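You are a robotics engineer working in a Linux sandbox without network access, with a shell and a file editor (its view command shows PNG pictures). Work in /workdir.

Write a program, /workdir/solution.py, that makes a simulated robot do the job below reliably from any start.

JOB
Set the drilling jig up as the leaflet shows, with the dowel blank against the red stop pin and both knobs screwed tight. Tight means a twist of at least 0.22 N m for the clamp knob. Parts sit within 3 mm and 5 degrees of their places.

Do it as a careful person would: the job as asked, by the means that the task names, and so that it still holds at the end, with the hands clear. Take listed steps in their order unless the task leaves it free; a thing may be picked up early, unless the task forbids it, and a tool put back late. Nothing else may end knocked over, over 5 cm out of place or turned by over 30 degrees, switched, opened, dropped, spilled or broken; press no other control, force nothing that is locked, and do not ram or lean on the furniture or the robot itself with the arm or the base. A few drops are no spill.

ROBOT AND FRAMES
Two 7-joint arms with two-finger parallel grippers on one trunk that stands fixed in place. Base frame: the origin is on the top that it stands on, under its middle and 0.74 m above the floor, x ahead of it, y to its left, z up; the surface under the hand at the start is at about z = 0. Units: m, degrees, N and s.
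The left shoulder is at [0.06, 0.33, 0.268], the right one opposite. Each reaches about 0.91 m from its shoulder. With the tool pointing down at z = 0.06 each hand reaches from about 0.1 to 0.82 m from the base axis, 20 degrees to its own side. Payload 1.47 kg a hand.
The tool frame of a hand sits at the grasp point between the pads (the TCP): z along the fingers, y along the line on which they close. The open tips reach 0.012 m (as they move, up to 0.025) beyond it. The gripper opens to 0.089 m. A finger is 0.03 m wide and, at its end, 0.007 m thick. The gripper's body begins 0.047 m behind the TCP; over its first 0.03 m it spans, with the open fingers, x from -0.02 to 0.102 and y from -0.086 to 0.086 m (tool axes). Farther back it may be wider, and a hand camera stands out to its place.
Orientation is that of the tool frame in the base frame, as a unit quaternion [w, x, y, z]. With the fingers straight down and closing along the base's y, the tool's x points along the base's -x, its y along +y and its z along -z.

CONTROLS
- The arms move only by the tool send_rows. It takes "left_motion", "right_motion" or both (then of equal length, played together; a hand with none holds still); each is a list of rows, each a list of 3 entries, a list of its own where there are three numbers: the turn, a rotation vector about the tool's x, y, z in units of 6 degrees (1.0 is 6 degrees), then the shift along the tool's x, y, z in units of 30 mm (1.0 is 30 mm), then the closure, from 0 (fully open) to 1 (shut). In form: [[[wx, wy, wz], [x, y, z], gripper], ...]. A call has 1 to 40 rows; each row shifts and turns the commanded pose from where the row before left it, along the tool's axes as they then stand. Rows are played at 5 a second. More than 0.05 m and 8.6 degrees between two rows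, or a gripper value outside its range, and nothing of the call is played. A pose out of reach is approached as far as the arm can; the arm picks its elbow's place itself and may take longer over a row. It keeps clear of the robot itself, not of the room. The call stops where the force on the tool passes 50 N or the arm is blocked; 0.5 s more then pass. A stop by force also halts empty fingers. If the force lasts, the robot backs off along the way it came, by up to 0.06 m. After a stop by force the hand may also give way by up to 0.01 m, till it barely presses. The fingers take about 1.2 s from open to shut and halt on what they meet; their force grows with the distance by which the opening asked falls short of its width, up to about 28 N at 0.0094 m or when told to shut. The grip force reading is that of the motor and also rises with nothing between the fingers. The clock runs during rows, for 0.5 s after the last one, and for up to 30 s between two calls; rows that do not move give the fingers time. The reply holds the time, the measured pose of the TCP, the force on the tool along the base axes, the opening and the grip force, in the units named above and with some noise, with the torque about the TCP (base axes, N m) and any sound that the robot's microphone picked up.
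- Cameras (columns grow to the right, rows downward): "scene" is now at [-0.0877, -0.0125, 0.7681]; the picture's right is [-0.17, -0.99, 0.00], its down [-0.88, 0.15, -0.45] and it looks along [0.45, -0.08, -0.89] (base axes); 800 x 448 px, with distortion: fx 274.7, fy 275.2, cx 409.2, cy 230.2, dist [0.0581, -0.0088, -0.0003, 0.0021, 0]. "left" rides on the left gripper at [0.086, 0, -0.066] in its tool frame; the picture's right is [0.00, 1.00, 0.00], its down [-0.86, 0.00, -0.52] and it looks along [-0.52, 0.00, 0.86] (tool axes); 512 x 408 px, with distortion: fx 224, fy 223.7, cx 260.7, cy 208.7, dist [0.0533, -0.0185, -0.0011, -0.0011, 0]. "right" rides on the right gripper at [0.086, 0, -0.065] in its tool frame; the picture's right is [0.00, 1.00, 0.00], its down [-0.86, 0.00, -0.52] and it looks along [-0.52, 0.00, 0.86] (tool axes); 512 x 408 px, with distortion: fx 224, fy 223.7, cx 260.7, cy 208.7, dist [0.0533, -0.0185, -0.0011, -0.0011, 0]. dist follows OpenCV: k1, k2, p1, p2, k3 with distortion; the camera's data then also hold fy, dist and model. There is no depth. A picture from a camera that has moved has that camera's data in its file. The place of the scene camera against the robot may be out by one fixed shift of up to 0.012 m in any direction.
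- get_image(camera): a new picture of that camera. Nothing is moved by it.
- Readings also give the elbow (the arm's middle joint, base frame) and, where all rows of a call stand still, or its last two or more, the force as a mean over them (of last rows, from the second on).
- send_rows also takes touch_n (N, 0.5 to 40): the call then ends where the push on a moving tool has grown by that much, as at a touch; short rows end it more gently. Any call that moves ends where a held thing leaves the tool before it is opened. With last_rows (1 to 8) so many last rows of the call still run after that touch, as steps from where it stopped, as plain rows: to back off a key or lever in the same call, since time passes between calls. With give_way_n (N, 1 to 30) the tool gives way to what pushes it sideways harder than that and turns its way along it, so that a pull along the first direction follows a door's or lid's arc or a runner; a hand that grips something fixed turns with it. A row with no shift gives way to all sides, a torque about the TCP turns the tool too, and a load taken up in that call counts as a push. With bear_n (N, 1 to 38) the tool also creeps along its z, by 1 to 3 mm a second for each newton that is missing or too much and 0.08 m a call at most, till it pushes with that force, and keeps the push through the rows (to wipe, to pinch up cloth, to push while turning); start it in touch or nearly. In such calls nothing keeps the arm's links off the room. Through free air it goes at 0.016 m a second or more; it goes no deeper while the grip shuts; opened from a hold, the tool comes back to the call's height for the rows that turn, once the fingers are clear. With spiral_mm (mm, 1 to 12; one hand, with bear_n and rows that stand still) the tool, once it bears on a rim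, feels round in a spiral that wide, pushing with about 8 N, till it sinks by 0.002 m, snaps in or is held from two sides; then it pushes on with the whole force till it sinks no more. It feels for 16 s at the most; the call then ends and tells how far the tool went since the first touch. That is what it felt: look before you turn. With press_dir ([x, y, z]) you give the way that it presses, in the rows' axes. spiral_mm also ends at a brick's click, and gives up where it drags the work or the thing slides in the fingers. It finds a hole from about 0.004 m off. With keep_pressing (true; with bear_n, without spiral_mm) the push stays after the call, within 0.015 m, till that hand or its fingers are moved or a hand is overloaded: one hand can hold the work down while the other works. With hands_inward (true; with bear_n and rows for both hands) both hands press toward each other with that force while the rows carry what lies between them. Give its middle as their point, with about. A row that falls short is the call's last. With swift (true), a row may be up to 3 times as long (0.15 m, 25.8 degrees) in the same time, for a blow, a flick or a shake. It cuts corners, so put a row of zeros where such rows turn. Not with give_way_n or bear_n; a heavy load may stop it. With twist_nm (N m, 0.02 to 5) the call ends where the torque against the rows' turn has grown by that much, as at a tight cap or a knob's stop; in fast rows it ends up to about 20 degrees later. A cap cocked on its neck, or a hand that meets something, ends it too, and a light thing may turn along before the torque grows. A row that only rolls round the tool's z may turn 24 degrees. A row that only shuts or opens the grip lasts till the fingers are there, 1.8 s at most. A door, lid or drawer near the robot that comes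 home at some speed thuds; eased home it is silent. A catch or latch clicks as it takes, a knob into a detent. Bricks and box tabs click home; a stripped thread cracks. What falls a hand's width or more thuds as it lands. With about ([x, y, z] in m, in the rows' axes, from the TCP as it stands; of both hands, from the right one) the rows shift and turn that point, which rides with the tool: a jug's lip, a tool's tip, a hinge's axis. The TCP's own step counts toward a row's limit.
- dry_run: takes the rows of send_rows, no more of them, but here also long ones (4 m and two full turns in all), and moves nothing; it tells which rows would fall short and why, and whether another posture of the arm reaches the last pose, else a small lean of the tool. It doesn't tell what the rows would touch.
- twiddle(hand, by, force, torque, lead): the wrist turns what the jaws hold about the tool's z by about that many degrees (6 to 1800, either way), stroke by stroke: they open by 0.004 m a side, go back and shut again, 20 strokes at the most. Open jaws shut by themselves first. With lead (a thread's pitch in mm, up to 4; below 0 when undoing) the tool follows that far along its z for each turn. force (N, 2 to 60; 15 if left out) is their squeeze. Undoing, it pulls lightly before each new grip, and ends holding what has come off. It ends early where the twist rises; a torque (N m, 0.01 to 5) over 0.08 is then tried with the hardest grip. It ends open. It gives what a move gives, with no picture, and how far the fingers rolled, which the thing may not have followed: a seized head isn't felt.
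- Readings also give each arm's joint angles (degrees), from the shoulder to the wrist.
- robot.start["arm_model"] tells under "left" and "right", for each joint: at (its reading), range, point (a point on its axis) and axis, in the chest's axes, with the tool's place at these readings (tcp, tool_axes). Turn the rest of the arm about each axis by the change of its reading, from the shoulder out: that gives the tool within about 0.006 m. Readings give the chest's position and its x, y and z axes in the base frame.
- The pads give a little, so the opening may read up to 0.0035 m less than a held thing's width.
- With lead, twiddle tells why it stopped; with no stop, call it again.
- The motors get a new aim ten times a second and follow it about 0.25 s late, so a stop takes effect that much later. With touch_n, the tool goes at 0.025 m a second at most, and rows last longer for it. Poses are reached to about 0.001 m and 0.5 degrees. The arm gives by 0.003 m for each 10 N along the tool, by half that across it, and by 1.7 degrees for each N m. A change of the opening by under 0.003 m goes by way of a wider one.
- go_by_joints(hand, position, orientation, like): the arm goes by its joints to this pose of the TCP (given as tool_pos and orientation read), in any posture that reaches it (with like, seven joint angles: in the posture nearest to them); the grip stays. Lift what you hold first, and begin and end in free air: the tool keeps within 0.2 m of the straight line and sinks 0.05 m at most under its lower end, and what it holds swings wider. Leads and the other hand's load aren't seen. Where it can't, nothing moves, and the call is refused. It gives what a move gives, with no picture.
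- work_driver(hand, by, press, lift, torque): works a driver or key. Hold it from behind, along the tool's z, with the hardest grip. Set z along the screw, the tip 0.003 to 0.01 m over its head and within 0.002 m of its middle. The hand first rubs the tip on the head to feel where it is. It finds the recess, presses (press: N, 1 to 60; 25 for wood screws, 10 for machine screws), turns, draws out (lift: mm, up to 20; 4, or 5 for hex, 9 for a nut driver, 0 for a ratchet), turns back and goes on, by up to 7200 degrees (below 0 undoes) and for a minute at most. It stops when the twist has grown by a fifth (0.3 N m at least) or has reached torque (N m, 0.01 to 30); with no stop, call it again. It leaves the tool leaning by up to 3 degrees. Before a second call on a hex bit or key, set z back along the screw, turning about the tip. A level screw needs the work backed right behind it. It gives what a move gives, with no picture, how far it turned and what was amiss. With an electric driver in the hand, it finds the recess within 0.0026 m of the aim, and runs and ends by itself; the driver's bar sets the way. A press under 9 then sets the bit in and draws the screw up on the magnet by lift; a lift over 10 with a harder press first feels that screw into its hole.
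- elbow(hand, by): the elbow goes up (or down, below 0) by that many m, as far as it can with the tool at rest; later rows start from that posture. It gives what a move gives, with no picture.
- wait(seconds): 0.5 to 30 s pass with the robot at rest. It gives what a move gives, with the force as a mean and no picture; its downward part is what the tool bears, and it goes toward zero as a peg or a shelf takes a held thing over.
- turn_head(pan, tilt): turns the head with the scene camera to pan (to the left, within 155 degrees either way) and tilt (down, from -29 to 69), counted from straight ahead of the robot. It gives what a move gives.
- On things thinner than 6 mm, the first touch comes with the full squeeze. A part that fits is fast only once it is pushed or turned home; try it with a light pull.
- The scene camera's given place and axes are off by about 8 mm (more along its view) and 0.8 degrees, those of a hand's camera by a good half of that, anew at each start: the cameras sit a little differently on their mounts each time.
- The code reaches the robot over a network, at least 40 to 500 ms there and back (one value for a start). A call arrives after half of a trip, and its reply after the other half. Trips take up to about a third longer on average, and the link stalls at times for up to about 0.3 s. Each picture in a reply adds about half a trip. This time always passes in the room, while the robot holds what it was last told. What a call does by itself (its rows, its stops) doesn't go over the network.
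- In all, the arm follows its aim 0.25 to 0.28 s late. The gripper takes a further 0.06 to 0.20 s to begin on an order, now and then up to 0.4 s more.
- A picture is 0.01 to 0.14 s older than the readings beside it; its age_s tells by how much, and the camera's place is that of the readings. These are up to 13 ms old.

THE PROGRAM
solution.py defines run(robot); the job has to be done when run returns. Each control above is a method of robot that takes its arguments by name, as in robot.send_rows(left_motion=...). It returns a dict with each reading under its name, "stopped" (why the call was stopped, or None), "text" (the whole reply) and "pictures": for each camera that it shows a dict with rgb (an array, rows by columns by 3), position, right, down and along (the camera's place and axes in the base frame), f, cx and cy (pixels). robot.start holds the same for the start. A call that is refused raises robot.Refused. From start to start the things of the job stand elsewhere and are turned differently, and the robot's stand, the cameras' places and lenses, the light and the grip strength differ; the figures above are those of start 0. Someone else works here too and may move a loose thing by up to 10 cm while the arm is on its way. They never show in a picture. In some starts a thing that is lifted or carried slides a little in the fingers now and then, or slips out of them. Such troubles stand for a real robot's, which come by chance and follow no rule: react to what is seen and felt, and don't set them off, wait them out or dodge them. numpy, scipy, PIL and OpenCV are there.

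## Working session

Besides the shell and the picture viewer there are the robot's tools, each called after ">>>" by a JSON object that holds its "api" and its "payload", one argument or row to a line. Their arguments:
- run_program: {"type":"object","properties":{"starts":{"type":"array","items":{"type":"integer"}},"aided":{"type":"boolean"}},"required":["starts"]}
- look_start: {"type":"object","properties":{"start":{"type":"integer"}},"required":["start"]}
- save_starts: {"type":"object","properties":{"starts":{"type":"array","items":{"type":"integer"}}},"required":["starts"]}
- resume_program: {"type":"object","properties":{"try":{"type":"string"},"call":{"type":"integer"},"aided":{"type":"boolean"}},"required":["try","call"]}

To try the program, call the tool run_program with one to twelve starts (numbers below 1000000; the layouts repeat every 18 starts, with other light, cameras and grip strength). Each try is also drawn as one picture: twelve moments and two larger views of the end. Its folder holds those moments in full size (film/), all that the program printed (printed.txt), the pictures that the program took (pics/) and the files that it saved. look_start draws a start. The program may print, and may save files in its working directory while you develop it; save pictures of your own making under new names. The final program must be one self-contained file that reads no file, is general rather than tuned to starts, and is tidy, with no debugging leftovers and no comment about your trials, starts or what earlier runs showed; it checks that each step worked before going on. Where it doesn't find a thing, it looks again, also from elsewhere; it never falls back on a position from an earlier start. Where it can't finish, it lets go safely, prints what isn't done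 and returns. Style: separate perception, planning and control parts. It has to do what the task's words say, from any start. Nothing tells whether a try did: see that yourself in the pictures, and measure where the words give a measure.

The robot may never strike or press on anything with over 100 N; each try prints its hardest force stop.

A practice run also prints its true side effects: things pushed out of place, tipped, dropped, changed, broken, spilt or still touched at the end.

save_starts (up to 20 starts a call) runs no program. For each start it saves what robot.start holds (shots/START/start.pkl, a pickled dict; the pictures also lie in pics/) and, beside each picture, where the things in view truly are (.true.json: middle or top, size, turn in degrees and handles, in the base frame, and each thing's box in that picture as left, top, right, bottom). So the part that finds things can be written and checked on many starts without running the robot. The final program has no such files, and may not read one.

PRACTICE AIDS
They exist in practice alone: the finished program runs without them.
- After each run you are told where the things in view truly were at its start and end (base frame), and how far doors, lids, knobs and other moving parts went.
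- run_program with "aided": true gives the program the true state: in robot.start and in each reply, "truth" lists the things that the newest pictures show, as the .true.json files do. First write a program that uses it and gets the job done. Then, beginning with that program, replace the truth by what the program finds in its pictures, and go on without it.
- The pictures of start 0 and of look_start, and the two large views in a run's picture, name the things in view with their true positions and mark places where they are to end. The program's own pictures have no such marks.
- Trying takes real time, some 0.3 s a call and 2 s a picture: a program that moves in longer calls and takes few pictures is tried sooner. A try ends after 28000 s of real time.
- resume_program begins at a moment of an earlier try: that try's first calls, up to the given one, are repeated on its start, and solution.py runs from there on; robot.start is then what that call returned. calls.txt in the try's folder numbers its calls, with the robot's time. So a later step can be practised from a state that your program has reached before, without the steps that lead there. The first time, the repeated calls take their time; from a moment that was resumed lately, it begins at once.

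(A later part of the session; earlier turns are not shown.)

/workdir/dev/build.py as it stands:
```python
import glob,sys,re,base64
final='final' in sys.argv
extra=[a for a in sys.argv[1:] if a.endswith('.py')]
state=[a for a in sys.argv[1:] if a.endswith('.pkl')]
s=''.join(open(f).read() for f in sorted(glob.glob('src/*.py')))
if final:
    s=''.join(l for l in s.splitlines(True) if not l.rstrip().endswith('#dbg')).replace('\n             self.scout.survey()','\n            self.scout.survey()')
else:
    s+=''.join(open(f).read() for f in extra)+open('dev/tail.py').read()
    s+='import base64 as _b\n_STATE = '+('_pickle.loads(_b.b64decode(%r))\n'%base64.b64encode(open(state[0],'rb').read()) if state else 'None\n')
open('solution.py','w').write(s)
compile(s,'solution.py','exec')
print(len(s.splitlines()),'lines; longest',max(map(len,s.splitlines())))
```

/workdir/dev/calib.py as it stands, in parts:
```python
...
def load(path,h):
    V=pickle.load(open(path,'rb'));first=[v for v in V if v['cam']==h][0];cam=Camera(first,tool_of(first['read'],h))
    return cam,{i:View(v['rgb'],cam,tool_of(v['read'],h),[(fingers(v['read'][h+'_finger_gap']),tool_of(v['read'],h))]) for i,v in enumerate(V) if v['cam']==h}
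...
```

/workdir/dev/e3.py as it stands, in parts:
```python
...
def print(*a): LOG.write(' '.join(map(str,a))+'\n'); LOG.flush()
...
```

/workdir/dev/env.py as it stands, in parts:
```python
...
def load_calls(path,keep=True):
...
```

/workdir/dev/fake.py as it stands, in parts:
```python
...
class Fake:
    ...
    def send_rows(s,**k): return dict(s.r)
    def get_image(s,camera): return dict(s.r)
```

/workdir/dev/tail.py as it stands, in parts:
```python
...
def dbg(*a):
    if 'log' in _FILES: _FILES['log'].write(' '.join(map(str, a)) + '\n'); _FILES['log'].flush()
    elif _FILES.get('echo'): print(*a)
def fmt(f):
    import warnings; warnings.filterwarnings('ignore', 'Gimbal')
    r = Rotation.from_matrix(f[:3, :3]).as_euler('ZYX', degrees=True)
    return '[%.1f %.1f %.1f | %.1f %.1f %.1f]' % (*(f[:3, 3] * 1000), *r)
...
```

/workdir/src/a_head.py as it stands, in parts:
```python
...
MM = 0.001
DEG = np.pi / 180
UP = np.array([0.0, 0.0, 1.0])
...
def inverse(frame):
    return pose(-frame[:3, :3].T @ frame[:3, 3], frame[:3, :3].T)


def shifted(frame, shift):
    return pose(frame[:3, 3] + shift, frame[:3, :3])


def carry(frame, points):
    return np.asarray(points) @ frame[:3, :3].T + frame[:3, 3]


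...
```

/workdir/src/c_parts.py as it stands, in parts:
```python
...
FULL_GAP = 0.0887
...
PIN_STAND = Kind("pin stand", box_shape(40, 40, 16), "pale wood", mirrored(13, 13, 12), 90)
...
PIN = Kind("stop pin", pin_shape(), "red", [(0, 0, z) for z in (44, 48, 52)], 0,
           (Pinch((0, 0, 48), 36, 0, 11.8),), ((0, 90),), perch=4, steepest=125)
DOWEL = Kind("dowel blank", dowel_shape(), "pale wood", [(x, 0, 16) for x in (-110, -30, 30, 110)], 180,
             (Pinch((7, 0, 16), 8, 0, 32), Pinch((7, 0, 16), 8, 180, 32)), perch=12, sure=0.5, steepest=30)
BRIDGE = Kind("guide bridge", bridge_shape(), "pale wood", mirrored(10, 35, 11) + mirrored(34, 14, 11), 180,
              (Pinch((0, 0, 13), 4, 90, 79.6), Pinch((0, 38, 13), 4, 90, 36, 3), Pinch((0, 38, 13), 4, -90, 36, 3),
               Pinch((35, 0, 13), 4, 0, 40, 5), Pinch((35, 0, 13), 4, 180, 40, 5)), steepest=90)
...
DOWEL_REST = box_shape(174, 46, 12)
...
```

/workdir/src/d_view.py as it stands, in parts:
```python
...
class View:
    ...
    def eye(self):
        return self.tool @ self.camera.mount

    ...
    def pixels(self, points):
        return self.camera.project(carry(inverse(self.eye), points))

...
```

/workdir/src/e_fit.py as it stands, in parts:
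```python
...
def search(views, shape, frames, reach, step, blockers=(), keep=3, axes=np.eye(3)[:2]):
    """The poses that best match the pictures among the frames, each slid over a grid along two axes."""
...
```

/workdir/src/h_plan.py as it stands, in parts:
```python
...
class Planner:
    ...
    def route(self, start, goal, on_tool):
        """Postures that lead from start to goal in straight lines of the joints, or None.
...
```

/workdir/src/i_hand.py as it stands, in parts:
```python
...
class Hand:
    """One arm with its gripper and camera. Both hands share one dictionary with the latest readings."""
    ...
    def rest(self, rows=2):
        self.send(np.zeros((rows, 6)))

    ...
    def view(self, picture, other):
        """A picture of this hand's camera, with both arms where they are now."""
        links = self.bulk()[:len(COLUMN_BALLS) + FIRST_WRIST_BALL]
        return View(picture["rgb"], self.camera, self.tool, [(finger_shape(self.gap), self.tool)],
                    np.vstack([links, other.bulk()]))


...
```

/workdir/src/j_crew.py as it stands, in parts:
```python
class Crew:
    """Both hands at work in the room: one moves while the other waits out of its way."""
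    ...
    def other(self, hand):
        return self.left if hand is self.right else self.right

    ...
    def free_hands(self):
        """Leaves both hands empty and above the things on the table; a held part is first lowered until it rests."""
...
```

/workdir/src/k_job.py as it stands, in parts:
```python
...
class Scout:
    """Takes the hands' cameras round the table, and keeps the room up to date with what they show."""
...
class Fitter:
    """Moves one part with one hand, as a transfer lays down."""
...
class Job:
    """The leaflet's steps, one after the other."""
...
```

View /workdir/tmp/v.png

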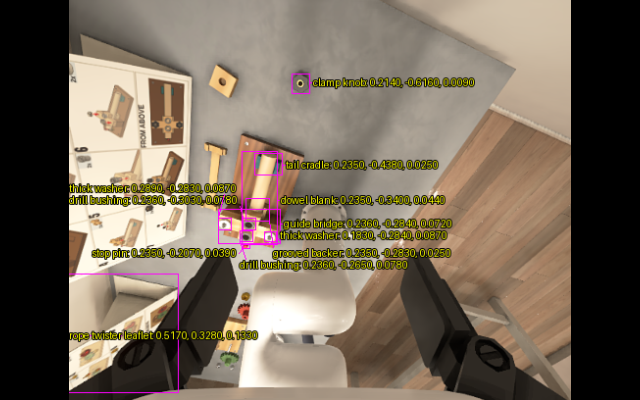

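```bash
cd /workdir && cat > tmp/chaos.py <<'E'

# ---- development only: forced drops ----
_CH = {}
_WEIGHTS = np.array([1, 1, 2, 2, 1.2, 1, 1, 1, 1, 1, 1.0])
_NDROPS = 4
def _due(hand, phase):
    part = hand.load
    if part is not None and _CH['plan'].get(part) == phase:
        del _CH['plan'][part]
        return True
    return False
def _drop(hand, phase):
    rng, part = _CH['rng'], hand.load
    dbg('XX drop', part.kind.name, phase, fmt(hand.tool @ hand.grip))
    gap = min(hand.width + 0.007, FULL_GAP)
    tilt = rng.uniform(-1, 1) * (5 if part.kind in (DOWEL, BRIDGE) else 20) * DEG * (phase != 'descent' or 0.4)
    side = rng.normal(size=2) * (0.006 if phase == 'carry' else 0.0015)
    rows = [[[0, tilt / 3 / (6 * DEG), 0], [0, 0, 0], hand.closure]] * 3
    rows += [[[0, 0, 0], [side[0] / 0.03, side[1] / 0.03, -0.03], 1 - gap / FULL_GAP]] * 3 + [[[0, 0, 0], [0, 0, 0], 1 - gap / FULL_GAP]] * 2
    hand.readings.update(hand.robot.send_rows(**{hand.side + '_motion': rows}))
    hand.aim = hand.tool
    hand.rest(4)
    dbg('XX still held')
_glide, _reach, _feel, _lower, _spot, _persist = Hand.glide, Hand.reach, Hand.feel, Fitter.lower, Scout.spot, Job.persist
def glide(self, target, step=0.02):
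    rise = target[2, 3] - self.aim[2, 3]
    if rise > 0.03 and _due(self, 'lift'):
        _glide(self, shifted(self.aim, min(rise, _CH['rng'].uniform(0.025, 0.07)) * UP), step); _drop(self, 'lift')
    _glide(self, target, step)
def swing(self, route, _swing=Hand.swing):
    if _due(self, 'carry'):
        way = [self.joints] + route; k = _CH['rng'].integers(len(route))
        _swing(self, route[:k] + [way[k] + _CH['rng'].uniform(0.1, 0.9) * (way[k + 1] - way[k])]); _drop(self, 'carry')
    _swing(self, route)
def lower(self, goal, entry):
    if _due(self.hand, 'descent'):
        h = self.hand
        z = _CH['rng'].uniform(entry + 0.01, max((h.tool @ h.grip)[2, 3], entry + 0.011))
        h.glide(shifted(goal, (z - goal[2, 3]) * UP) @ inverse(h.grip)); _drop(h, 'descent')
    return _lower(self, goal, entry)
def spot(self, part, views, area):
    t0 = _time.process_time()
    f = _spot(self, part, views, area)
    key = part.kind.name.split()[-1]
    dbg('XX spot cpu %.0f' % (_time.process_time() - t0), f is not None and np.round(carry(f, part.kind.middle) / MM), 'truth', [(np.round(np.array(t['centre']) / MM), np.round(np.array(t['foot_top_z']) / MM), t['yaw']) for t in _CH['truth'].values() if t['name'].endswith(key)])
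    return f
def look(self, hand):
    r = self.robot.get_image(camera=hand.side)
    if 'truth' in r:
        names = {t['name'] for t in r['truth']}
        _CH['truth'] = {k: t for k, t in _CH['truth'].items() if t['name'] not in names}
        _CH['truth'].update({(t['name'], i): t for i, t in enumerate(r['truth'])})
    return hand.view(r['pictures'][hand.side], self.other(hand))
def persist(self, step, done, tries):
    try: _persist(self, step, done, tries)
    except Defeat as e:
        dbg('!! XX DEFEAT', e); print('DEFEAT', e)
        self.crew.free_hands(); raise
def advance(self, part, _advance=Job.advance):
    _advance(self, part)
Hand.glide, Hand.swing, Fitter.lower, Scout.spot, Crew.look, Job.persist = glide, swing, lower, spot, look, persist
def run(robot):
    job = Job(robot)
    rng = _CH['rng'] = np.random.default_rng(int(np.asarray(robot.start['pictures']['scene']['rgb']).sum()))
    parts = job.room.parts
    picks = rng.choice(11, _NDROPS, replace=False, p=_WEIGHTS / _WEIGHTS.sum())
    _CH['plan'] = {} if _STATE is not None else {parts[i]: rng.choice(['lift', 'carry', 'descent'], p=[0.4, 0.3, 0.3]) for i in picks}
    _CH['truth'] = {}
    dbg('XX plan', [(parts.index(p), str(ph)) for p, ph in _CH['plan'].items()])
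    job.run()
E
python3 dev/build.py tmp/chaos.py
```

```text
2325 lines; longest 279
```

>>> {"api": "run_program", "payload": {
  "starts": [300,301,302,303,304,305,306,307],
  "aided": true
}}

```text
start 300: the program ran to its end; ended at 966 s after 415 calls; force stops 0; side effects: none; picture: runs/019_start300/film.png
truly, at the start (base frame, m): grooved backer middle [0.346, 0.219, 0.015], turned -4.0 degrees; tail cradle middle [0.141, -0.23, 0.015], turned -151.0 degrees; stop pin middle [0.406, -0.231, 0.033], turned -71.0 degrees; dowel blank middle [0.421, -0.049, 0.028], turned -87.0 degrees; guide bridge middle [0.186, 0.214, 0.011], turned -4.0 degrees; drill bushing middle [0.334, -0.333, 0.016], turned 55.0 degrees; thick washer middle [0.196, -0.103, 0.004], turned 92.0 degrees; drill bushing middle [0.224, -0.354, 0.016], turned -166.0 degrees; thick washer middle [0.148, 0.028, 0.004], turned 59.0 degrees; clamp knob middle [0.305, -0.235, 0.009], turned 167.0 degrees; clamp knob middle [0.369, -0.399, 0.009], turned 91.0 degrees; drilling jig leaflet middle [0.567, -0.032, 0.133], turned -90.0 degrees; single dowel rest middle [0.421, -0.049, 0.009], turned -87.0 degrees; thumb nut middle [0.39, 0.372, 0.009], turned -90.0 degrees; pin stand middle [0.406, -0.231, 0.008], turned -71.0 degrees; small gear middle [0.32, 0.396, 0.02], turned -70.0 degrees
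truly, at the end (base frame, m): grooved backer middle [0.285, 0.017, 0.025], turned -90.0 degrees; tail cradle middle [0.285, -0.137, 0.025], turned 90.0 degrees; stop pin middle [0.285, 0.093, 0.039], turned -56.0 degrees; dowel blank middle [0.285, -0.04, 0.045], turned -90.0 degrees; guide bridge middle [0.284, 0.016, 0.072], turned 90.0 degrees; drill bushing middle [0.284, 0.035, 0.078], turned 115.0 degrees; thick washer middle [0.233, 0.016, 0.087], turned 151.0 degrees; drill bushing middle [0.284, -0.003, 0.078], turned -151.0 degrees; thick washer middle [0.157, -0.025, 0.013], turned 105.0 degrees; clamp knob middle [0.305, -0.235, 0.009], turned 167.0 degrees; clamp knob middle [0.369, -0.399, 0.009], turned 91.0 degrees; pin stand middle [0.406, -0.231, 0.008], turned -71.0 degrees; small gear middle [0.32, 0.396, 0.02], turned -70.0 degrees; thumb nut middle [0.25, 0.372, 0.009], turned -90.0 degrees; thumb nut middle [0.39, 0.372, 0.009], turned -90.0 degrees
the right hand fell short of its place; trying again
the washer slipped out of the left hand; trying again
the left hand missed the washer; trying again
the washer isn't where it was; trying again
the washer isn't where it was; trying again
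the washer isn't where it was; trying again
no hand can take the washer to its place; trying again
no hand can take the washer to its place; trying again
no hand can take the washer to its place; trying again
no hand can take the washer to its place; trying again
no hand can take the washer to its place; trying again
DEFEAT too many tries came to nothing
Giving up: too many tries came to nothing.
Not done: washer, clamp knob, clamp knob.

start 301: the program ran to its end; ended at 507 s after 168 calls; force stops 0; side effects: none; picture: runs/019_start301/film.png
truly, at the start (base frame, m): grooved backer middle [0.436, -0.032, 0.015], turned -81.0 degrees; tail cradle middle [0.272, -0.69, 0.015], turned 170.0 degrees; stop pin middle [0.356, -0.565, 0.033], turned -104.0 degrees; dowel blank middle [0.356, -0.341, 0.028], turned -89.0 degrees; guide bridge middle [0.146, -0.052, 0.011], turned 102.0 degrees; drill bushing middle [0.108, -0.476, 0.016], turned 162.0 degrees; thick washer middle [0.046, -0.584, 0.004], turned -168.0 degrees; drill bushing middle [0.106, -0.229, 0.016], turned -18.0 degrees; thick washer middle [0.364, -0.657, 0.004], turned 82.0 degrees; clamp knob middle [0.214, -0.616, 0.009], turned -128.0 degrees; clamp knob middle [0.382, -0.723, 0.009], turned 151.0 degrees; thumb nut middle [0.34, 0.071, 0.009], turned -90.0 degrees; small gear middle [0.27, 0.095, 0.02], turned -70.0 degrees; thumb nut middle [0.2, 0.071, 0.009], turned -90.0 degrees; small gear middle [0.34, 0.142, 0.02], turned -50.0 degrees; pin stand middle [0.356, -0.565, 0.008], turned -104.0 degrees
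truly, at the end (base frame, m): grooved backer middle [0.235, -0.284, 0.025], turned 90.0 degrees; tail cradle middle [0.267, -0.759, 0.015], turned 152.0 degrees; stop pin middle [0.356, -0.565, 0.033], turned -104.0 degrees; dowel blank middle [0.356, -0.341, 0.028], turned -89.0 degrees; guide bridge middle [0.146, -0.052, 0.011], turned 102.0 degrees; drill bushing middle [0.108, -0.476, 0.016], turned 162.0 degrees; thick washer middle [0.046, -0.584, 0.004], turned -168.0 degrees; drill bushing middle [0.106, -0.229, 0.016], turned -18.0 degrees; thick washer middle [0.364, -0.657, 0.004], turned 82.0 degrees; clamp knob middle [0.214, -0.616, 0.009], turned -128.0 degrees; clamp knob middle [0.382, -0.723, 0.009], turned 151.0 degrees; rope twister leaflet middle [0.517, 0.328, 0.133], turned -90.0 degrees; small gear middle [0.27, 0.168, 0.02], turned -90.0 degrees; axle cap middle [0.375, 0.263, 0.008], turned -90.0 degrees; axle cap middle [0.375, 0.211, 0.008], turned -90.0 degrees; small gear middle [0.34, 0.142, 0.02], turned -50.0 degrees
the backer slipped out of the left hand; trying again
the right hand missed the tail cradle; trying again
the tail cradle slipped out of the right hand; trying again
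no hand can take the tail cradle to its place; trying again
no hand can take the tail cradle to its place; trying again
no hand can take the tail cradle to its place; trying again
no hand can take the tail cradle to its place; trying again
DEFEAT too many tries came to nothing
Giving up: too many tries came to nothing.
Not done: tail cradle, stop pin, dowel blank, guide bridge, drill bushing, drill bushing, washer, washer, clamp knob, clamp knob.

start 302: the program ran to its end; ended at 544 s after 188 calls; force stops 0; side effects: none; picture: runs/019_start302/film.png
truly, at the start (base frame, m): grooved backer middle [0.414, 0.172, 0.015], turned 24.0 degrees; tail cradle middle [0.229, -0.134, 0.015], turned 26.0 degrees; stop pin middle [0.478, -0.189, 0.033], turned -97.0 degrees; dowel blank middle [0.465, -0.018, 0.028], turned -95.0 degrees; guide bridge middle [0.172, 0.103, 0.011], turned -74.0 degrees; drill bushing middle [0.302, -0.238, 0.016], turned 64.0 degrees; thick washer middle [0.128, -0.018, 0.004], turned -100.0 degrees; drill bushing middle [0.176, -0.018, 0.016], turned -22.0 degrees; thick washer middle [0.487, -0.354, 0.004], turned 148.0 degrees; clamp knob middle [0.406, -0.267, 0.009], turned -48.0 degrees; clamp knob middle [0.472, -0.281, 0.009], turned 104.0 degrees; single dowel rest middle [0.465, -0.018, 0.009], turned -95.0 degrees; drilling jig leaflet middle [0.613, -0.028, 0.133], turned -90.0 degrees; pin stand middle [0.478, -0.189, 0.008], turned -97.0 degrees; thumb nut middle [0.44, 0.371, 0.009], turned -90.0 degrees; thumb nut middle [0.3, 0.371, 0.009], turned -90.0 degrees
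truly, at the end (base frame, m): grooved backer middle [0.335, 0.016, 0.025], turned 90.0 degrees; tail cradle middle [0.335, -0.138, 0.025], turned 90.0 degrees; stop pin middle [0.42, 0.01, 0.006], turned -5.0 degrees; dowel blank middle [0.465, -0.018, 0.028], turned -95.0 degrees; guide bridge middle [0.172, 0.103, 0.011], turned -74.0 degrees; drill bushing middle [0.302, -0.238, 0.016], turned 64.0 degrees; thick washer middle [0.128, -0.018, 0.004], turned -100.0 degrees; drill bushing middle [0.176, -0.018, 0.016], turned -22.0 degrees; thick washer middle [0.487, -0.354, 0.004], turned 148.0 degrees; clamp knob middle [0.406, -0.267, 0.009], turned -48.0 degrees; clamp knob middle [0.472, -0.281, 0.009], turned 104.0 degrees; thumb nut middle [0.3, 0.371, 0.009], turned -90.0 degrees; crank gear middle [0.276, 0.453, 0.032], turned 170.0 degrees; small gear middle [0.37, 0.395, 0.02], turned -70.0 degrees; small gear middle [0.37, 0.468, 0.02], turned -90.0 degrees; thumb nut middle [0.44, 0.371, 0.009], turned -90.0 degrees
the tail cradle slipped out of the left hand; trying again
the stop pin slipped out of the right hand; trying again
no hand can take the stop pin to its place; trying again
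no hand can take the stop pin to its place; trying again
no hand can take the stop pin to its place; trying again
no hand can take the stop pin to its place; trying again
no hand can take the stop pin to its place; trying again
DEFEAT too many tries came to nothing
Giving up: too many tries came to nothing.
Not done: stop pin, dowel blank, guide bridge, drill bushing, drill bushing, washer, washer, clamp knob, clamp knob.

start 303: the program ran to its end; ended at 1272 s after 544 calls; force stops 0; side effects: none; picture: runs/019_start303/film.png
truly, at the start (base frame, m): grooved backer middle [0.521, 0.225, 0.015], turned -80.0 degrees; tail cradle middle [0.524, -0.416, 0.015], turned 157.0 degrees; stop pin middle [0.475, -0.281, 0.033], turned -82.0 degrees; dowel blank middle [0.464, -0.093, 0.028], turned -95.0 degrees; guide bridge middle [0.386, 0.196, 0.011], turned 173.0 degrees; drill bushing middle [0.189, 0.0, 0.016], turned -78.0 degrees; thick washer middle [0.182, -0.204, 0.004], turned -121.0 degrees; drill bushing middle [0.196, -0.147, 0.016], turned -142.0 degrees; thick washer middle [0.312, -0.294, 0.004], turned -88.0 degrees; clamp knob middle [0.238, -0.381, 0.009], turned -115.0 degrees; clamp knob middle [0.395, -0.289, 0.009], turned -128.0 degrees; pin stand middle [0.475, -0.281, 0.008], turned -82.0 degrees; single dowel rest middle [0.464, -0.093, 0.009], turned -95.0 degrees; drilling jig leaflet middle [0.617, -0.082, 0.133], turned -90.0 degrees
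truly, at the end (base frame, m): grooved backer middle [0.335, -0.033, 0.025], turned -90.0 degrees; tail cradle middle [0.335, -0.188, 0.025], turned -90.0 degrees; stop pin middle [0.335, 0.043, 0.039], turned -36.0 degrees; dowel blank middle [0.335, -0.09, 0.045], turned -90.0 degrees; guide bridge middle [0.334, -0.034, 0.072], turned 90.0 degrees; drill bushing middle [0.334, -0.015, 0.078], turned -63.0 degrees; thick washer middle [0.282, -0.034, 0.087], turned -112.0 degrees; drill bushing middle [0.334, -0.053, 0.078], turned -127.0 degrees; thick washer middle [0.388, -0.034, 0.087], turned -73.0 degrees; clamp knob middle [0.225, -0.439, 0.009], turned 106.0 degrees; clamp knob middle [0.282, -0.034, 0.1], turned -124.0 degrees; thumb nut middle [0.3, 0.321, 0.009], turned -90.0 degrees; pin stand middle [0.475, -0.281, 0.008], turned -82.0 degrees; small gear middle [0.37, 0.345, 0.02], turned -70.0 degrees
the backer slipped out of the left hand; trying again
the tail cradle slipped out of the right hand; trying again
the washer slipped out of the left hand; trying again
the clamp knob slipped out of the right hand; trying again
the clamp knob isn't where it was; trying again
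the clamp knob isn't where it was; trying again
the right hand met something on its way to the clamp knob; trying again
the clamp knob isn't where it was; trying again
the clamp knob isn't where it was; trying again
DEFEAT too many tries came to nothing
Giving up: too many tries came to nothing.
Not done: clamp knob.

start 304: the program ran to its end; ended at 563 s after 286 calls; force stops 0; side effects: none; picture: runs/019_start304/film.png
truly, at the start (base frame, m): grooved backer middle [0.508, 0.271, 0.015], turned -150.0 degrees; tail cradle middle [0.14, -0.158, 0.015], turned -85.0 degrees; stop pin middle [0.445, -0.217, 0.033], turned -77.0 degrees; dowel blank middle [0.471, -0.023, 0.028], turned -91.0 degrees; guide bridge middle [0.141, 0.085, 0.011], turned 171.0 degrees; drill bushing middle [0.315, -0.279, 0.016], turned 97.0 degrees; thick washer middle [0.16, -0.245, 0.004], turned 2.0 degrees; drill bushing middle [0.221, -0.109, 0.016], turned -78.0 degrees; thick washer middle [0.241, -0.374, 0.004], turned -109.0 degrees; clamp knob middle [0.362, -0.23, 0.009], turned 1.0 degrees; clamp knob middle [0.432, -0.283, 0.009], turned -8.0 degrees; pin stand middle [0.444, -0.217, 0.008], turned -77.0 degrees; single dowel rest middle [0.471, -0.023, 0.009], turned -91.0 degrees; drilling jig leaflet middle [0.614, -0.023, 0.133], turned -91.0 degrees
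truly, at the end (base frame, m): grooved backer middle [0.335, 0.017, 0.025], turned 90.0 degrees; tail cradle middle [0.335, -0.137, 0.025], turned -90.0 degrees; stop pin middle [0.199, -0.038, 0.006], turned -60.0 degrees; dowel blank middle [0.471, -0.023, 0.028], turned -91.0 degrees; guide bridge middle [0.141, 0.085, 0.011], turned 171.0 degrees; drill bushing middle [0.315, -0.279, 0.016], turned 97.0 degrees; thick washer middle [0.16, -0.245, 0.004], turned 2.0 degrees; drill bushing middle [0.221, -0.109, 0.016], turned -78.0 degrees; thick washer middle [0.241, -0.374, 0.004], turned -109.0 degrees; clamp knob middle [0.362, -0.23, 0.009], turned 1.0 degrees; clamp knob middle [0.432, -0.283, 0.009], turned -8.0 degrees; thumb nut middle [0.3, 0.371, 0.009], turned -90.0 degrees; small gear middle [0.37, 0.395, 0.02], turned -70.0 degrees; crank gear middle [0.276, 0.453, 0.032], turned 170.0 degrees; thumb nut middle [0.44, 0.371, 0.009], turned -90.0 degrees; small gear middle [0.37, 0.468, 0.02], turned -90.0 degrees
the stop pin slipped out of the right hand; trying again
DEFEAT too many tries came to nothing
Giving up: too many tries came to nothing.
Not done: stop pin, dowel blank, guide bridge, drill bushing, drill bushing, washer, washer, clamp knob, clamp knob.

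start 305: the program ran to its end; ended at 487 s after 193 calls; force stops 0; side effects: none; picture: runs/019_start305/film.png
truly, at the start (base frame, m): grooved backer middle [0.546, 0.141, 0.015], turned -143.0 degrees; tail cradle middle [0.32, -0.402, 0.015], turned -150.0 degrees; stop pin middle [0.469, -0.341, 0.033], turned -104.0 degrees; dowel blank middle [0.478, -0.083, 0.028], turned -92.0 degrees; guide bridge middle [0.206, 0.125, 0.011], turned 85.0 degrees; drill bushing middle [0.232, -0.216, 0.016], turned 109.0 degrees; thick washer middle [0.376, -0.343, 0.004], turned 92.0 degrees; drill bushing middle [0.418, -0.517, 0.016], turned -56.0 degrees; thick washer middle [0.456, -0.246, 0.004], turned -11.0 degrees; clamp knob middle [0.288, -0.52, 0.009], turned 70.0 degrees; clamp knob middle [0.512, -0.458, 0.009], turned 100.0 degrees; drilling jig leaflet middle [0.617, -0.132, 0.133], turned -90.0 degrees; pin stand middle [0.469, -0.341, 0.008], turned -104.0 degrees; single dowel rest middle [0.478, -0.083, 0.009], turned -92.0 degrees; thumb nut middle [0.44, 0.272, 0.009], turned -90.0 degrees
truly, at the end (base frame, m): grooved backer middle [0.335, -0.084, 0.025], turned 90.0 degrees; tail cradle middle [0.335, -0.238, 0.025], turned -90.0 degrees; stop pin middle [0.423, -0.184, 0.006], turned 19.0 degrees; dowel blank middle [0.478, -0.083, 0.028], turned -92.0 degrees; guide bridge middle [0.206, 0.125, 0.011], turned 85.0 degrees; drill bushing middle [0.232, -0.216, 0.016], turned 109.0 degrees; thick washer middle [0.376, -0.343, 0.004], turned 92.0 degrees; drill bushing middle [0.418, -0.517, 0.016], turned -56.0 degrees; thick washer middle [0.456, -0.246, 0.004], turned -11.0 degrees; clamp knob middle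 [0.288, -0.52, 0.009], turned 70.0 degrees; clamp knob middle [0.512, -0.458, 0.009], turned 100.0 degrees; thumb nut middle [0.3, 0.272, 0.009], turned -90.0 degrees; small gear middle [0.37, 0.296, 0.02], turned -70.0 degrees; crank gear middle [0.276, 0.353, 0.032], turned 170.0 degrees
the backer slipped out of the left hand; trying again
the stop pin slipped out of the right hand; trying again
no hand can take the stop pin to its place; trying again
no hand can take the stop pin to its place; trying again
no hand can take the stop pin to its place; trying again
no hand can take the stop pin to its place; trying again
no hand can take the stop pin to its place; trying again
DEFEAT too many tries came to nothing
Giving up: too many tries came to nothing.
Not done: stop pin, dowel blank, guide bridge, drill bushing, drill bushing, washer, washer, clamp knob, clamp knob.

start 306: the program ran to its end; ended at 1125 s after 481 calls; force stops 0; side effects: none; picture: runs/019_start306/film.png
truly, at the start (base frame, m): grooved backer middle [0.433, 0.155, 0.015], turned -115.0 degrees; tail cradle middle [0.165, -0.227, 0.015], turned -18.0 degrees; stop pin middle [0.374, -0.29, 0.033], turned -76.0 degrees; dowel blank middle [0.46, -0.083, 0.028], turned -86.0 degrees; guide bridge middle [0.202, 0.164, 0.011], turned 138.0 degrees; drill bushing middle [0.274, -0.253, 0.016], turned -91.0 degrees; thick washer middle [0.373, -0.42, 0.004], turned 119.0 degrees; drill bushing middle [0.287, -0.358, 0.016], turned -66.0 degrees; thick washer middle [0.11, -0.22, 0.004], turned 28.0 degrees; clamp knob middle [0.459, -0.424, 0.009], turned 98.0 degrees; clamp knob middle [0.469, -0.332, 0.009], turned -157.0 degrees; single dowel rest middle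 [0.46, -0.083, 0.009], turned -86.0 degrees; drilling jig leaflet middle [0.606, -0.083, 0.133], turned -90.0 degrees; pin stand middle [0.374, -0.29, 0.008], turned -76.0 degrees
truly, at the end (base frame, m): grooved backer middle [0.335, -0.033, 0.025], turned -90.0 degrees; tail cradle middle [0.335, -0.188, 0.025], turned -90.0 degrees; stop pin middle [0.335, 0.043, 0.039], turned -31.0 degrees; dowel blank middle [0.335, -0.093, 0.044], turned -90.0 degrees; guide bridge middle [0.335, -0.033, 0.072], turned -90.0 degrees; drill bushing middle [0.335, -0.052, 0.078], turned -76.0 degrees; thick washer middle [0.282, -0.033, 0.087], turned -166.0 degrees; drill bushing middle [0.335, -0.014, 0.078], turned -6.0 degrees; thick washer middle [0.388, -0.034, 0.087], turned -17.0 degrees; clamp knob middle [0.468, -0.351, 0.009], turned 75.0 degrees; clamp knob middle [0.282, -0.034, 0.1], turned -122.0 degrees; thumb nut middle [0.3, 0.321, 0.009], turned -90.0 degrees; pin stand middle [0.374, -0.29, 0.008], turned -76.0 degrees; small gear middle [0.37, 0.345, 0.02], turned -70.0 degrees
the right hand met something on its way to the guide bridge; trying again
the guide bridge slipped out of the right hand; trying again
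the clamp knob slipped out of the right hand; trying again
the clamp knob slipped out of the right hand; trying again
no hand can take the clamp knob to its place; trying again
no hand can take the clamp knob to its place; trying again
the clamp knob isn't where it was; trying again
no hand can take the clamp knob to its place; trying again
the clamp knob isn't where it was; trying again
DEFEAT too many tries came to nothing
Giving up: too many tries came to nothing.
Not done: clamp knob.

start 307: the program ran to its end; ended at 486 s after 189 calls; force stops 0; side effects: none; picture: runs/019_start307/film.png
truly, at the start (base frame, m): grooved backer middle [0.356, 0.239, 0.015], turned -116.0 degrees; tail cradle middle [0.539, -0.382, 0.015], turned 149.0 degrees; stop pin middle [0.359, -0.236, 0.033], turned -117.0 degrees; dowel blank middle [0.47, -0.027, 0.028], turned -90.0 degrees; guide bridge middle [0.181, -0.078, 0.011], turned -100.0 degrees; drill bushing middle [0.067, -0.172, 0.016], turned 29.0 degrees; thick washer middle [0.234, -0.226, 0.004], turned -154.0 degrees; drill bushing middle [0.26, -0.325, 0.016], turned -84.0 degrees; thick washer middle [0.432, -0.188, 0.004], turned -88.0 degrees; clamp knob middle [0.445, -0.335, 0.009], turned 17.0 degrees; clamp knob middle [0.444, -0.249, 0.009], turned -161.0 degrees; drilling jig leaflet middle [0.611, -0.015, 0.133], turned -91.0 degrees; single dowel rest middle [0.47, -0.027, 0.009], turned -90.0 degrees; pin stand middle [0.359, -0.236, 0.008], turned -117.0 degrees
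truly, at the end (base frame, m): grooved backer middle [0.335, 0.017, 0.025], turned -90.0 degrees; tail cradle middle [0.335, -0.138, 0.025], turned 90.0 degrees; stop pin middle [0.335, 0.093, 0.039], turned -72.0 degrees; dowel blank middle [0.437, -0.019, 0.016], turned -91.0 degrees; guide bridge middle [0.181, -0.078, 0.011], turned -100.0 degrees; drill bushing middle [0.067, -0.172, 0.016], turned 29.0 degrees; thick washer middle [0.234, -0.226, 0.004], turned -154.0 degrees; drill bushing middle [0.26, -0.325, 0.016], turned -84.0 degrees; thick washer middle [0.432, -0.188, 0.004], turned -88.0 degrees; clamp knob middle [0.445, -0.335, 0.009], turned 17.0 degrees; clamp knob middle [0.444, -0.249, 0.009], turned -161.0 degrees; thumb nut middle [0.3, 0.372, 0.009], turned -90.0 degrees; small gear middle [0.37, 0.396, 0.02], turned -70.0 degrees; crank gear middle [0.276, 0.453, 0.032], turned 170.0 degrees; thumb nut middle [0.44, 0.372, 0.009], turned -90.0 degrees; small gear middle [0.37, 0.468, 0.02], turned -90.0 degrees
the dowel blank slipped out of the right hand; trying again
no hand can take the dowel blank to its place; trying again
no hand can take the dowel blank to its place; trying again
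no hand can take the dowel blank to its place; trying again
no hand can take the dowel blank to its place; trying again
no hand can take the dowel blank to its place; trying again
DEFEAT too many tries came to nothing
Giving up: too many tries came to nothing.
Not done: dowel blank, guide bridge, drill bushing, drill bushing, washer, washer, clamp knob, clamp knob.
```

```bash
cd /workdir && for s in 300 301 302 303 304 305 306 307; do echo "#### $s $(tail -1 runs/019_start$s/log.txt)"; grep "^XX\|^!!\|^ spot\|^ seen" runs/019_start$s/log.txt | awk '/XX drop/{d=1;n=0} d&&n<9{print;n++}' | grep -v "^XX plan" | cut -c1-210 | awk '!(/^ seen/ && $NF>0.5)' | tail -12; done
```

```text
#### 300 real s 1330 cpu 413
XX still held
!! the right hand fell short of its place
XX drop drill bushing lift [225.0 -354.9 39.3 | -75.0 0.0 -0.0]
XX still held
XX drop washer descent [231.4 16.0 116.5 | -179.9 -0.1 -0.1]
!! the washer slipped out of the left hand
 spot washer [194.0 -103.9 2.0 | -147.7 -25.2 0.0] 0.73 28
XX spot cpu 21 [ 195. -103.    5.] truth [(array([ 196., -103.,    4.]), array([0., 8.]), 92.0), (array([157., -25.,  13.]), array([-3., 29.]), 105.0)]
!! the left hand missed the washer
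 spot washer [194.2 -108.1 -0.0 | -0.0 -0.0 0.0] 0.87 63
XX spot cpu 16 [ 194. -108.    4.] truth [(array([ 194., -108.,    4.]), array([0., 8.]), 92.0), (array([157., -25.,  13.]), array([-3., 29.]), 105.0)]
 seen [194.2 -108.1 -0.0 | 180.0 0.0 -0.0] [0.0 0.0 0.0 | 0.0 0.0 0.0] 0.0
#### 301 real s 1059 cpu 360
XX drop backer lift [435.8 -32.1 26.6 | -80.7 -0.1 -0.0]
!! the backer slipped out of the left hand
 spot backer [433.6 -34.4 28.8 | 101.0 0.0 -180.0] 0.64 164 [433.7 -34.2 -0.0 | 100.9 -0.0 0.0] 0.63 298
XX spot cpu 19 [434. -34.  14.] truth [(array([434., -34.,  15.]), array([ 0., 29.]), -79.0)]
!! the right hand missed the tail cradle
 spot tail cradle [226.2 -716.1 -0.0 | -3.8 0.0 -0.0] 0.61 147 [226.2 -716.1 28.8 | -3.7 0.0 180.0] 0.46 46 [226.3 -715.9 26.4 | 176.0 -2.2 -179.3] 0.46 50 [241.0 -717.0 14.9 | 176.4 90.0 0.0] 0.43 39
XX spot cpu 76 [ 226. -716.   14.] truth [(array([ 226., -716.,   15.]), array([ 0., 29.]), 176.0)]
#### 302 real s 1042 cpu 334
 spot tail cradle [171.9 -162.0 -0.0 | 124.3 0.0 0.0] 0.58 146 [172.1 -162.2 28.8 | 124.4 -0.0 180.0] 0.52 73 [180.2 -174.4 14.9 | 124.4 90.0 0.0] 0.42 42
XX spot cpu 79 [ 172. -162.   14.] truth [(array([ 172., -162.,   15.]), array([ 0., 29.]), 124.0)]
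 seen [171.7 -161.8 -0.0 | -55.8 -0.0 0.0] [-0.3 -0.1 -0.0 | -0.1 0.0 0.0] 0.5
XX drop stop pin carry [431.5 -34.8 101.2 | 53.1 -0.1 0.0]
!! the stop pin slipped out of the right hand
 spot stop pin [405.7 -40.3 5.9 | -74.9 -90.0 0.0] 0.59 6 [424.8 -20.3 18.8 | 92.6 -77.4 -180.0] 0.47 41 [424.4 -20.4 16.7 | 92.3 -78.9 180.0] 0.47 41 [422.5 -20.6 10.5 | 90.2 -85.6 180.0] 0.45 37
XX spot cpu 24 [424.   7.  13.] truth [(array([420.,  10.,   6.]), array([-1., 13.]), -5.0)]
!! no hand can take the stop pin to its place
 spot stop pin [417.1 -19.4 5.9 | -95.3 -90.0 0.0] 0.55 62 [424.2 -19.5 16.5 | 92.8 -76.4 180.0] 0.43 30 [425.5 -18.5 22.3 | 94.1 -71.2 180.0] 0.42 29
XX spot cpu 22 [420.   9.   6.] truth [(array([420.,  10.,   6.]), array([-1., 13.]), -5.0)]
!! no hand can take the stop pin to its place
 spot stop pin [406.1 93.5 5.9 | 85.3 -90.0 0.0] 0.59 26 [423.3 -10.8 36.2 | 91.4 -54.7 180.0] 0.44 34 [423.9 -9.3 39.1 | 92.1 -51.8 -180.0] 0.43 30
#### 303 real s 1507 cpu 404
!! the washer slipped out of the left hand
 spot washer [82.6 -90.3 1.8 | -163.7 -1.0 -0.0] 0.75 123 [335.1 -51.9 85.4 | 54.9 -12.5 -0.0] 0.57 9 [81.0 -89.2 3.5 | 152.0 -36.0 -0.0] 0.57 60 [337.3 -54.0 84.4 | -2.2 -19.5 -0.0] 0.55 13
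XX spot cpu 28 [ 83. -90.   6.] truth [(array([ 81., -90.,   4.]), array([0., 8.]), -110.0), (array([ 312., -294.,    4.]), array([0., 8.]), -88.0)]
XX drop clamp knob lift [237.1 -381.8 48.6 | 64.6 0.0 -0.0]
!! the clamp knob slipped out of the right hand
 spot clamp knob [225.0 -437.8 17.6 | -134.1 -0.0 -180.0] 0.68 78 [225.5 -437.7 -0.0 | 45.8 -0.0 0.0] 0.59 107
XX spot cpu 23 [ 225. -438.    9.] truth [(array([ 225., -439.,    9.]), array([ 0., 18.]), 106.0), (array([282., -34., 100.]), array([ 91., 109.]), -124.0)]
 seen [227.4 -439.5 -0.0 | -14.8 -0.0 -0.0] [2.3 -1.3 -0.0 | -0.6 -0.0 -0.0] 0.45
!! the clamp knob isn't where it was
 spot clamp knob [224.7 -438.2 17.6 | -133.7 -0.0 180.0] 0.68 72 [225.1 -438.1 -0.0 | 46.3 -0.0 0.0] 0.62 114
XX spot cpu 28 [ 225. -438.    9.] truth [(array([ 225., -439.,    9.]), array([ 0., 18.]), 106.0), (array([282., -34., 100.]), array([ 91., 109.]), -124.0)]
 seen [227.8 -438.4 -0.0 | -13.3 0.0 0.0] [2.7 0.3 -0.0 | 0.4 -0.0 -0.0] 0.39
#### 304 real s 722 cpu 127
XX drop stop pin lift [443.8 -217.0 66.9 | 15.0 -0.1 -0.0]
!! the stop pin slipped out of the right hand
 spot stop pin [331.4 -178.6 5.9 | -170.4 -90.0 0.0] 0.58 16 [441.4 -221.7 30.5 | -168.2 -63.8 180.0] 0.54 57 [442.1 -221.3 28.5 | -167.9 -66.4 -180.0] 0.51 51
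XX spot cpu 23 [ 417. -227.   18.] truth [(array([ 415., -227.,   17.]), array([-3., 37.]), -53.0)]
#### 305 real s 878 cpu 237
!! the backer slipped out of the left hand
 spot backer [531.4 147.0 28.8 | 45.5 0.0 180.0] 0.70 178 [531.4 146.9 0.0 | 45.5 0.0 0.0] 0.70 341 [551.8 127.3 24.9 | -134.5 -0.0 90.0] 0.42 63
XX spot cpu 18 [531. 147.  14.] truth [(array([531., 147.,  15.]), array([ 0., 29.]), -135.0)]
XX drop stop pin carry [454.2 -201.3 94.1 | 92.4 -0.0 -0.1]
!! the stop pin slipped out of the right hand
 spot stop pin [416.8 -191.7 5.9 | -64.8 -90.0 0.0] 0.63 22
XX spot cpu 7 [ 405. -166.    6.] truth [(array([ 423., -184.,    6.]), array([ 0., 12.]), 19.0)]
!! no hand can take the stop pin to its place
 spot stop pin [437.0 -210.4 5.9 | -65.5 -90.0 0.0] 0.46 40 [437.2 -200.5 55.7 | 114.1 -49.9 180.0] 0.44 33 [437.1 -201.4 52.6 | 113.3 -51.5 -180.0] 0.44 33 [437.0 -202.7 48.4 | 112.7 -53.9 180.0] 0.43 31
XX spot cpu 21 [ 425. -185.    6.] truth [(array([ 423., -184.,    6.]), array([ 0., 12.]), 19.0)]
!! no hand can take the stop pin to its place
 spot stop pin [405.2 -243.4 5.9 | -75.9 -90.0 0.0] 0.70 8
#### 306 real s 1485 cpu 507
!! the guide bridge slipped out of the right hand
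XX drop clamp knob descent [281.9 -34.1 120.4 | 74.8 -0.2 0.1]
!! the clamp knob slipped out of the right hand
XX drop clamp knob descent [387.9 -33.1 119.8 | 90.1 0.1 0.2]
!! the clamp knob slipped out of the right hand
 spot clamp knob [536.2 -45.3 81.1 | 61.1 24.6 37.2] 0.63 37 [536.8 -41.9 80.6 | 22.7 41.2 15.6] 0.62 35 [536.7 -56.8 80.6 | 30.5 39.3 20.4] 0.58 36 [282.3 -33.8 90.4 | -0.8 0.0 -0.0] 0.53 18
XX spot cpu 72 [542. -45.  88.] truth [(array([ 468., -351.,    9.]), array([ 0., 18.]), 75.0), (array([282., -34., 100.]), array([ 91., 109.]), -122.0)]
!! no hand can take the clamp knob to its place
 spot clamp knob [540.8 -69.6 16.7 | 171.0 90.0 0.0] 0.73 30
XX spot cpu 37 [532. -68.  17.] truth [(array([ 468., -351.,    9.]), array([ 0., 18.]), 75.0), (array([282., -34., 100.]), array([ 91., 109.]), -122.0)]
!! no hand can take the clamp knob to its place
 spot clamp knob [530.2 -104.8 38.7 | 97.9 35.1 110.8] 0.67 26 [529.6 -112.4 38.4 | 131.8 67.0 138.8] 0.66 28 [530.2 -90.6 61.6 | 100.7 36.2 113.2] 0.66 50 [530.3 -102.8 39.2 | -179.9 72.5 -176.4] 0.63 24
#### 307 real s 925 cpu 267
XX drop dowel blank carry [435.3 -26.3 94.2 | -90.1 0.0 -0.0]
!! the dowel blank slipped out of the right hand
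 spot dowel blank [436.3 -19.7 -0.0 | 88.9 -0.0 0.0] 0.78 191 [439.3 -9.0 12.0 | 89.3 -0.0 0.0] 0.56 101
XX spot cpu 17 [436. -20.  16.] truth [(array([437., -19.,  16.]), array([-6., 38.]), -91.0)]
!! no hand can take the dowel blank to its place
 spot dowel blank [436.4 -18.4 -0.0 | 89.1 0.0 -0.0] 0.76 187
XX spot cpu 16 [436. -18.  16.] truth [(array([437., -19.,  16.]), array([-6., 38.]), -91.0)]
!! no hand can take the dowel blank to its place
 spot dowel blank [436.5 -17.8 -0.0 | 89.2 0.0 -0.0] 0.77 188
```

```bash
cd /workdir && python3 - <<'E'
import glob,re
for p in sorted(glob.glob('runs/01[0-9]_*/log.txt')):
    L=open(p).read().split('\n');chaos=-99
    for i,l in enumerate(L):
        if l.startswith('XX drop'): chaos=i
        if 'slipped out' in l and l.startswith('!!') and i-chaos>6:
            calls=[x for x in L[max(0,i-14):i] if re.match(r'\s+#\d+ (send|go_by)',x)]
            print(p[5:-8],l[7:30],'|',' > '.join(re.search(r'#\d+ (\w)',c)[1]+re.search(r'\[(.*?) \|',c)[1] for c in calls[-2:]),re.sub(r'.*J\[[^\]]*\]','',calls[-1])[:60])
E
cat > tmp/seekviews.py <<'E'
exec(open('dev/env.py').read())
def load_job(run,n,upto=None,C=None):
    """room as saved at call n, and the views taken from then on"""
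    S=pickle.load(open(f'runs/{run}/state_{n}.pkl','rb'));C=C or load_calls('runs/'+run)
    class Rb:
        start=C[0][2]
        class Refused(Exception): pass
    job=Job(Rb);r=job.room
    r.base,r.wall,r.leaflets,r.doubt=S['base'],S['wall'],S['leaflets'],0.0
    r.holders={k:(s,S['holders'][k.name]) for k,s in ((PIN,PIN_STAND.shape),(DOWEL,DOWEL_REST)) if k.name in S['holders']}
    for p,st in zip(r.parts,S['parts']): p.frame,p.seated,p.trail,p.tight=st
    for s,h in job.crew.hands.items(): h.camera.mount,h.closure=S['hands'][s]
    nxt=min([int(f.split('_')[-1][:-4]) for f in glob.glob(f'runs/{run}/state_*.pkl') if int(f.split('_')[-1][:-4])>n]+[len(C)])
    V=[];at=None
    for i,(name,k,rep) in enumerate(C[1:(upto or nxt)+1],1):
        if isinstance(rep,dict):
            job.crew.readings.update({a:b for a,b in rep.items() if a!='pictures'})
            if i==n: at=dict(job.crew.readings)
            if i>n and name=='get_image' and k['camera']!='scene':
                h=job.crew.hands[k['camera']];v=h.view(rep['pictures'][k['camera']],job.crew.other(h));v.n=i;v.truth=rep.get('truth');V.append(v)
    job.crew.readings.update(at)
    return job,V
def crop(v,point,half=0.06,size=300):
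    c=v.pixels(np.array([point]))[0];r=max(half*224/np.linalg.norm(v.eye[:3,3]-point),10)
    M=np.array([[size/2/r,0,size/2-c[0]*size/2/r],[0,size/2/r,size/2-c[1]*size/2/r]])
    return cv2.warpAffine(v.rgb.astype(np.uint8),M,(size,size),flags=cv2.INTER_CUBIC),M
def show(rows,path='tmp/v.png'):
    w=max(map(len,rows));z=np.zeros_like(rows[0][0])
    cv2.imwrite(path,np.vstack([np.hstack(r+[z]*(w-len(r))) for r in rows])[...,::-1])
E
for s in 300 301 302 303 304 305 306 307; do echo $s $(grep -A1 "slipped" runs/019_start$s/log.txt | grep "^==" | cut -c4-); done
```

```text
010_start7 drill bushing slipped o | s566.4 -426.7 46.7 > s565.6 -428.2 120.6  n14  row 12: the held thing left the tool
015_start103 guide bridge slipped ou | s145.6 -52.4 97.3 > g189.5 -185.8 131.4  
016_start220 clamp knob slipped out  | s385.3 13.8 129.3 > s386.0 10.9 148.5  n7  row 5: the held thing left the tool
016_start224 washer slipped out of t | s190.6 -346.1 25.7 > s190.1 -345.1 104.2  n14  row 14: the held thing left the tool
016_start225 washer slipped out of t | s232.5 -71.8 26.4 > s232.5 -73.1 103.8  n14 
016_start226 drill bushing slipped o | s199.6 44.1 46.5 > s199.7 44.8 113.5  n14  row 11: the held thing left the tool
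016_start229 tail cradle slipped out | s235.1 -436.9 154.7 > s235.4 -437.0 117.5  n25 {touch_n: 4} row 11: the held thing left the tool
016_start230 backer slipped out of t | s414.2 171.8 23.2 > s413.9 172.3 94.7  n14  row 12: the held thing left the tool
016_start232 clamp knob slipped out  | s280.9 18.3 128.6 > s279.7 18.2 157.8  n7  row 6: the held thing left the tool
019_start301 tail cradle slipped out | s225.3 -720.8 35.7 > s225.5 -721.5 103.2  n12  row 12: the held thing left the tool
300
301
302
303 64 backer 112 tail cradle
304
305 66 backer
306 295 clamp knob
307 131 dowel blank
```

```bash
cd /workdir && for s in 300 301 302 303 304 305 306 307; do echo $s $(awk '/slipped/{f=1} f&&/^==/{printf "%s:%s ",$2,$NF;f=0}' runs/019_start$s/log.txt); done; cat > tmp/v1.py <<'E'
exec(open('tmp/seekviews.py').read())
rows=[]
for run,n,pt in eval(sys.argv[1]):
    job,V=load_job(run,n);pt=np.array(pt)*MM
    rows.append([crop(v,pt,float(sys.argv[2]),240)[0] for v in V[:3]])
show([sum(rows[i:i+2],[]) for i in range(0,len(rows),2)])
E
```

```text
300 243:washer
301 74:backer 141:cradle
302 83:cradle 130:pin
303 64:backer 112:cradle 259:washer 434:knob
304 108:pin
305 66:backer 136:pin
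306 172:bridge 295:knob 407:knob
307 131:blank
```

```bash
cd /workdir && python3 tmp/v1.py "[('019_start300',243,(157,-25,13)),('019_start301',141,(267,-759,15)),('019_start302',130,(420,10,6)),('019_start303',434,(225,-439,9)),('019_start304',108,(415,-227,17)),('019_start305',136,(423,-184,6)),('019_start306',407,(468,-351,9)),('019_start307',131,(437,-19,16))]" 0.06
```

```text
(no output)
```

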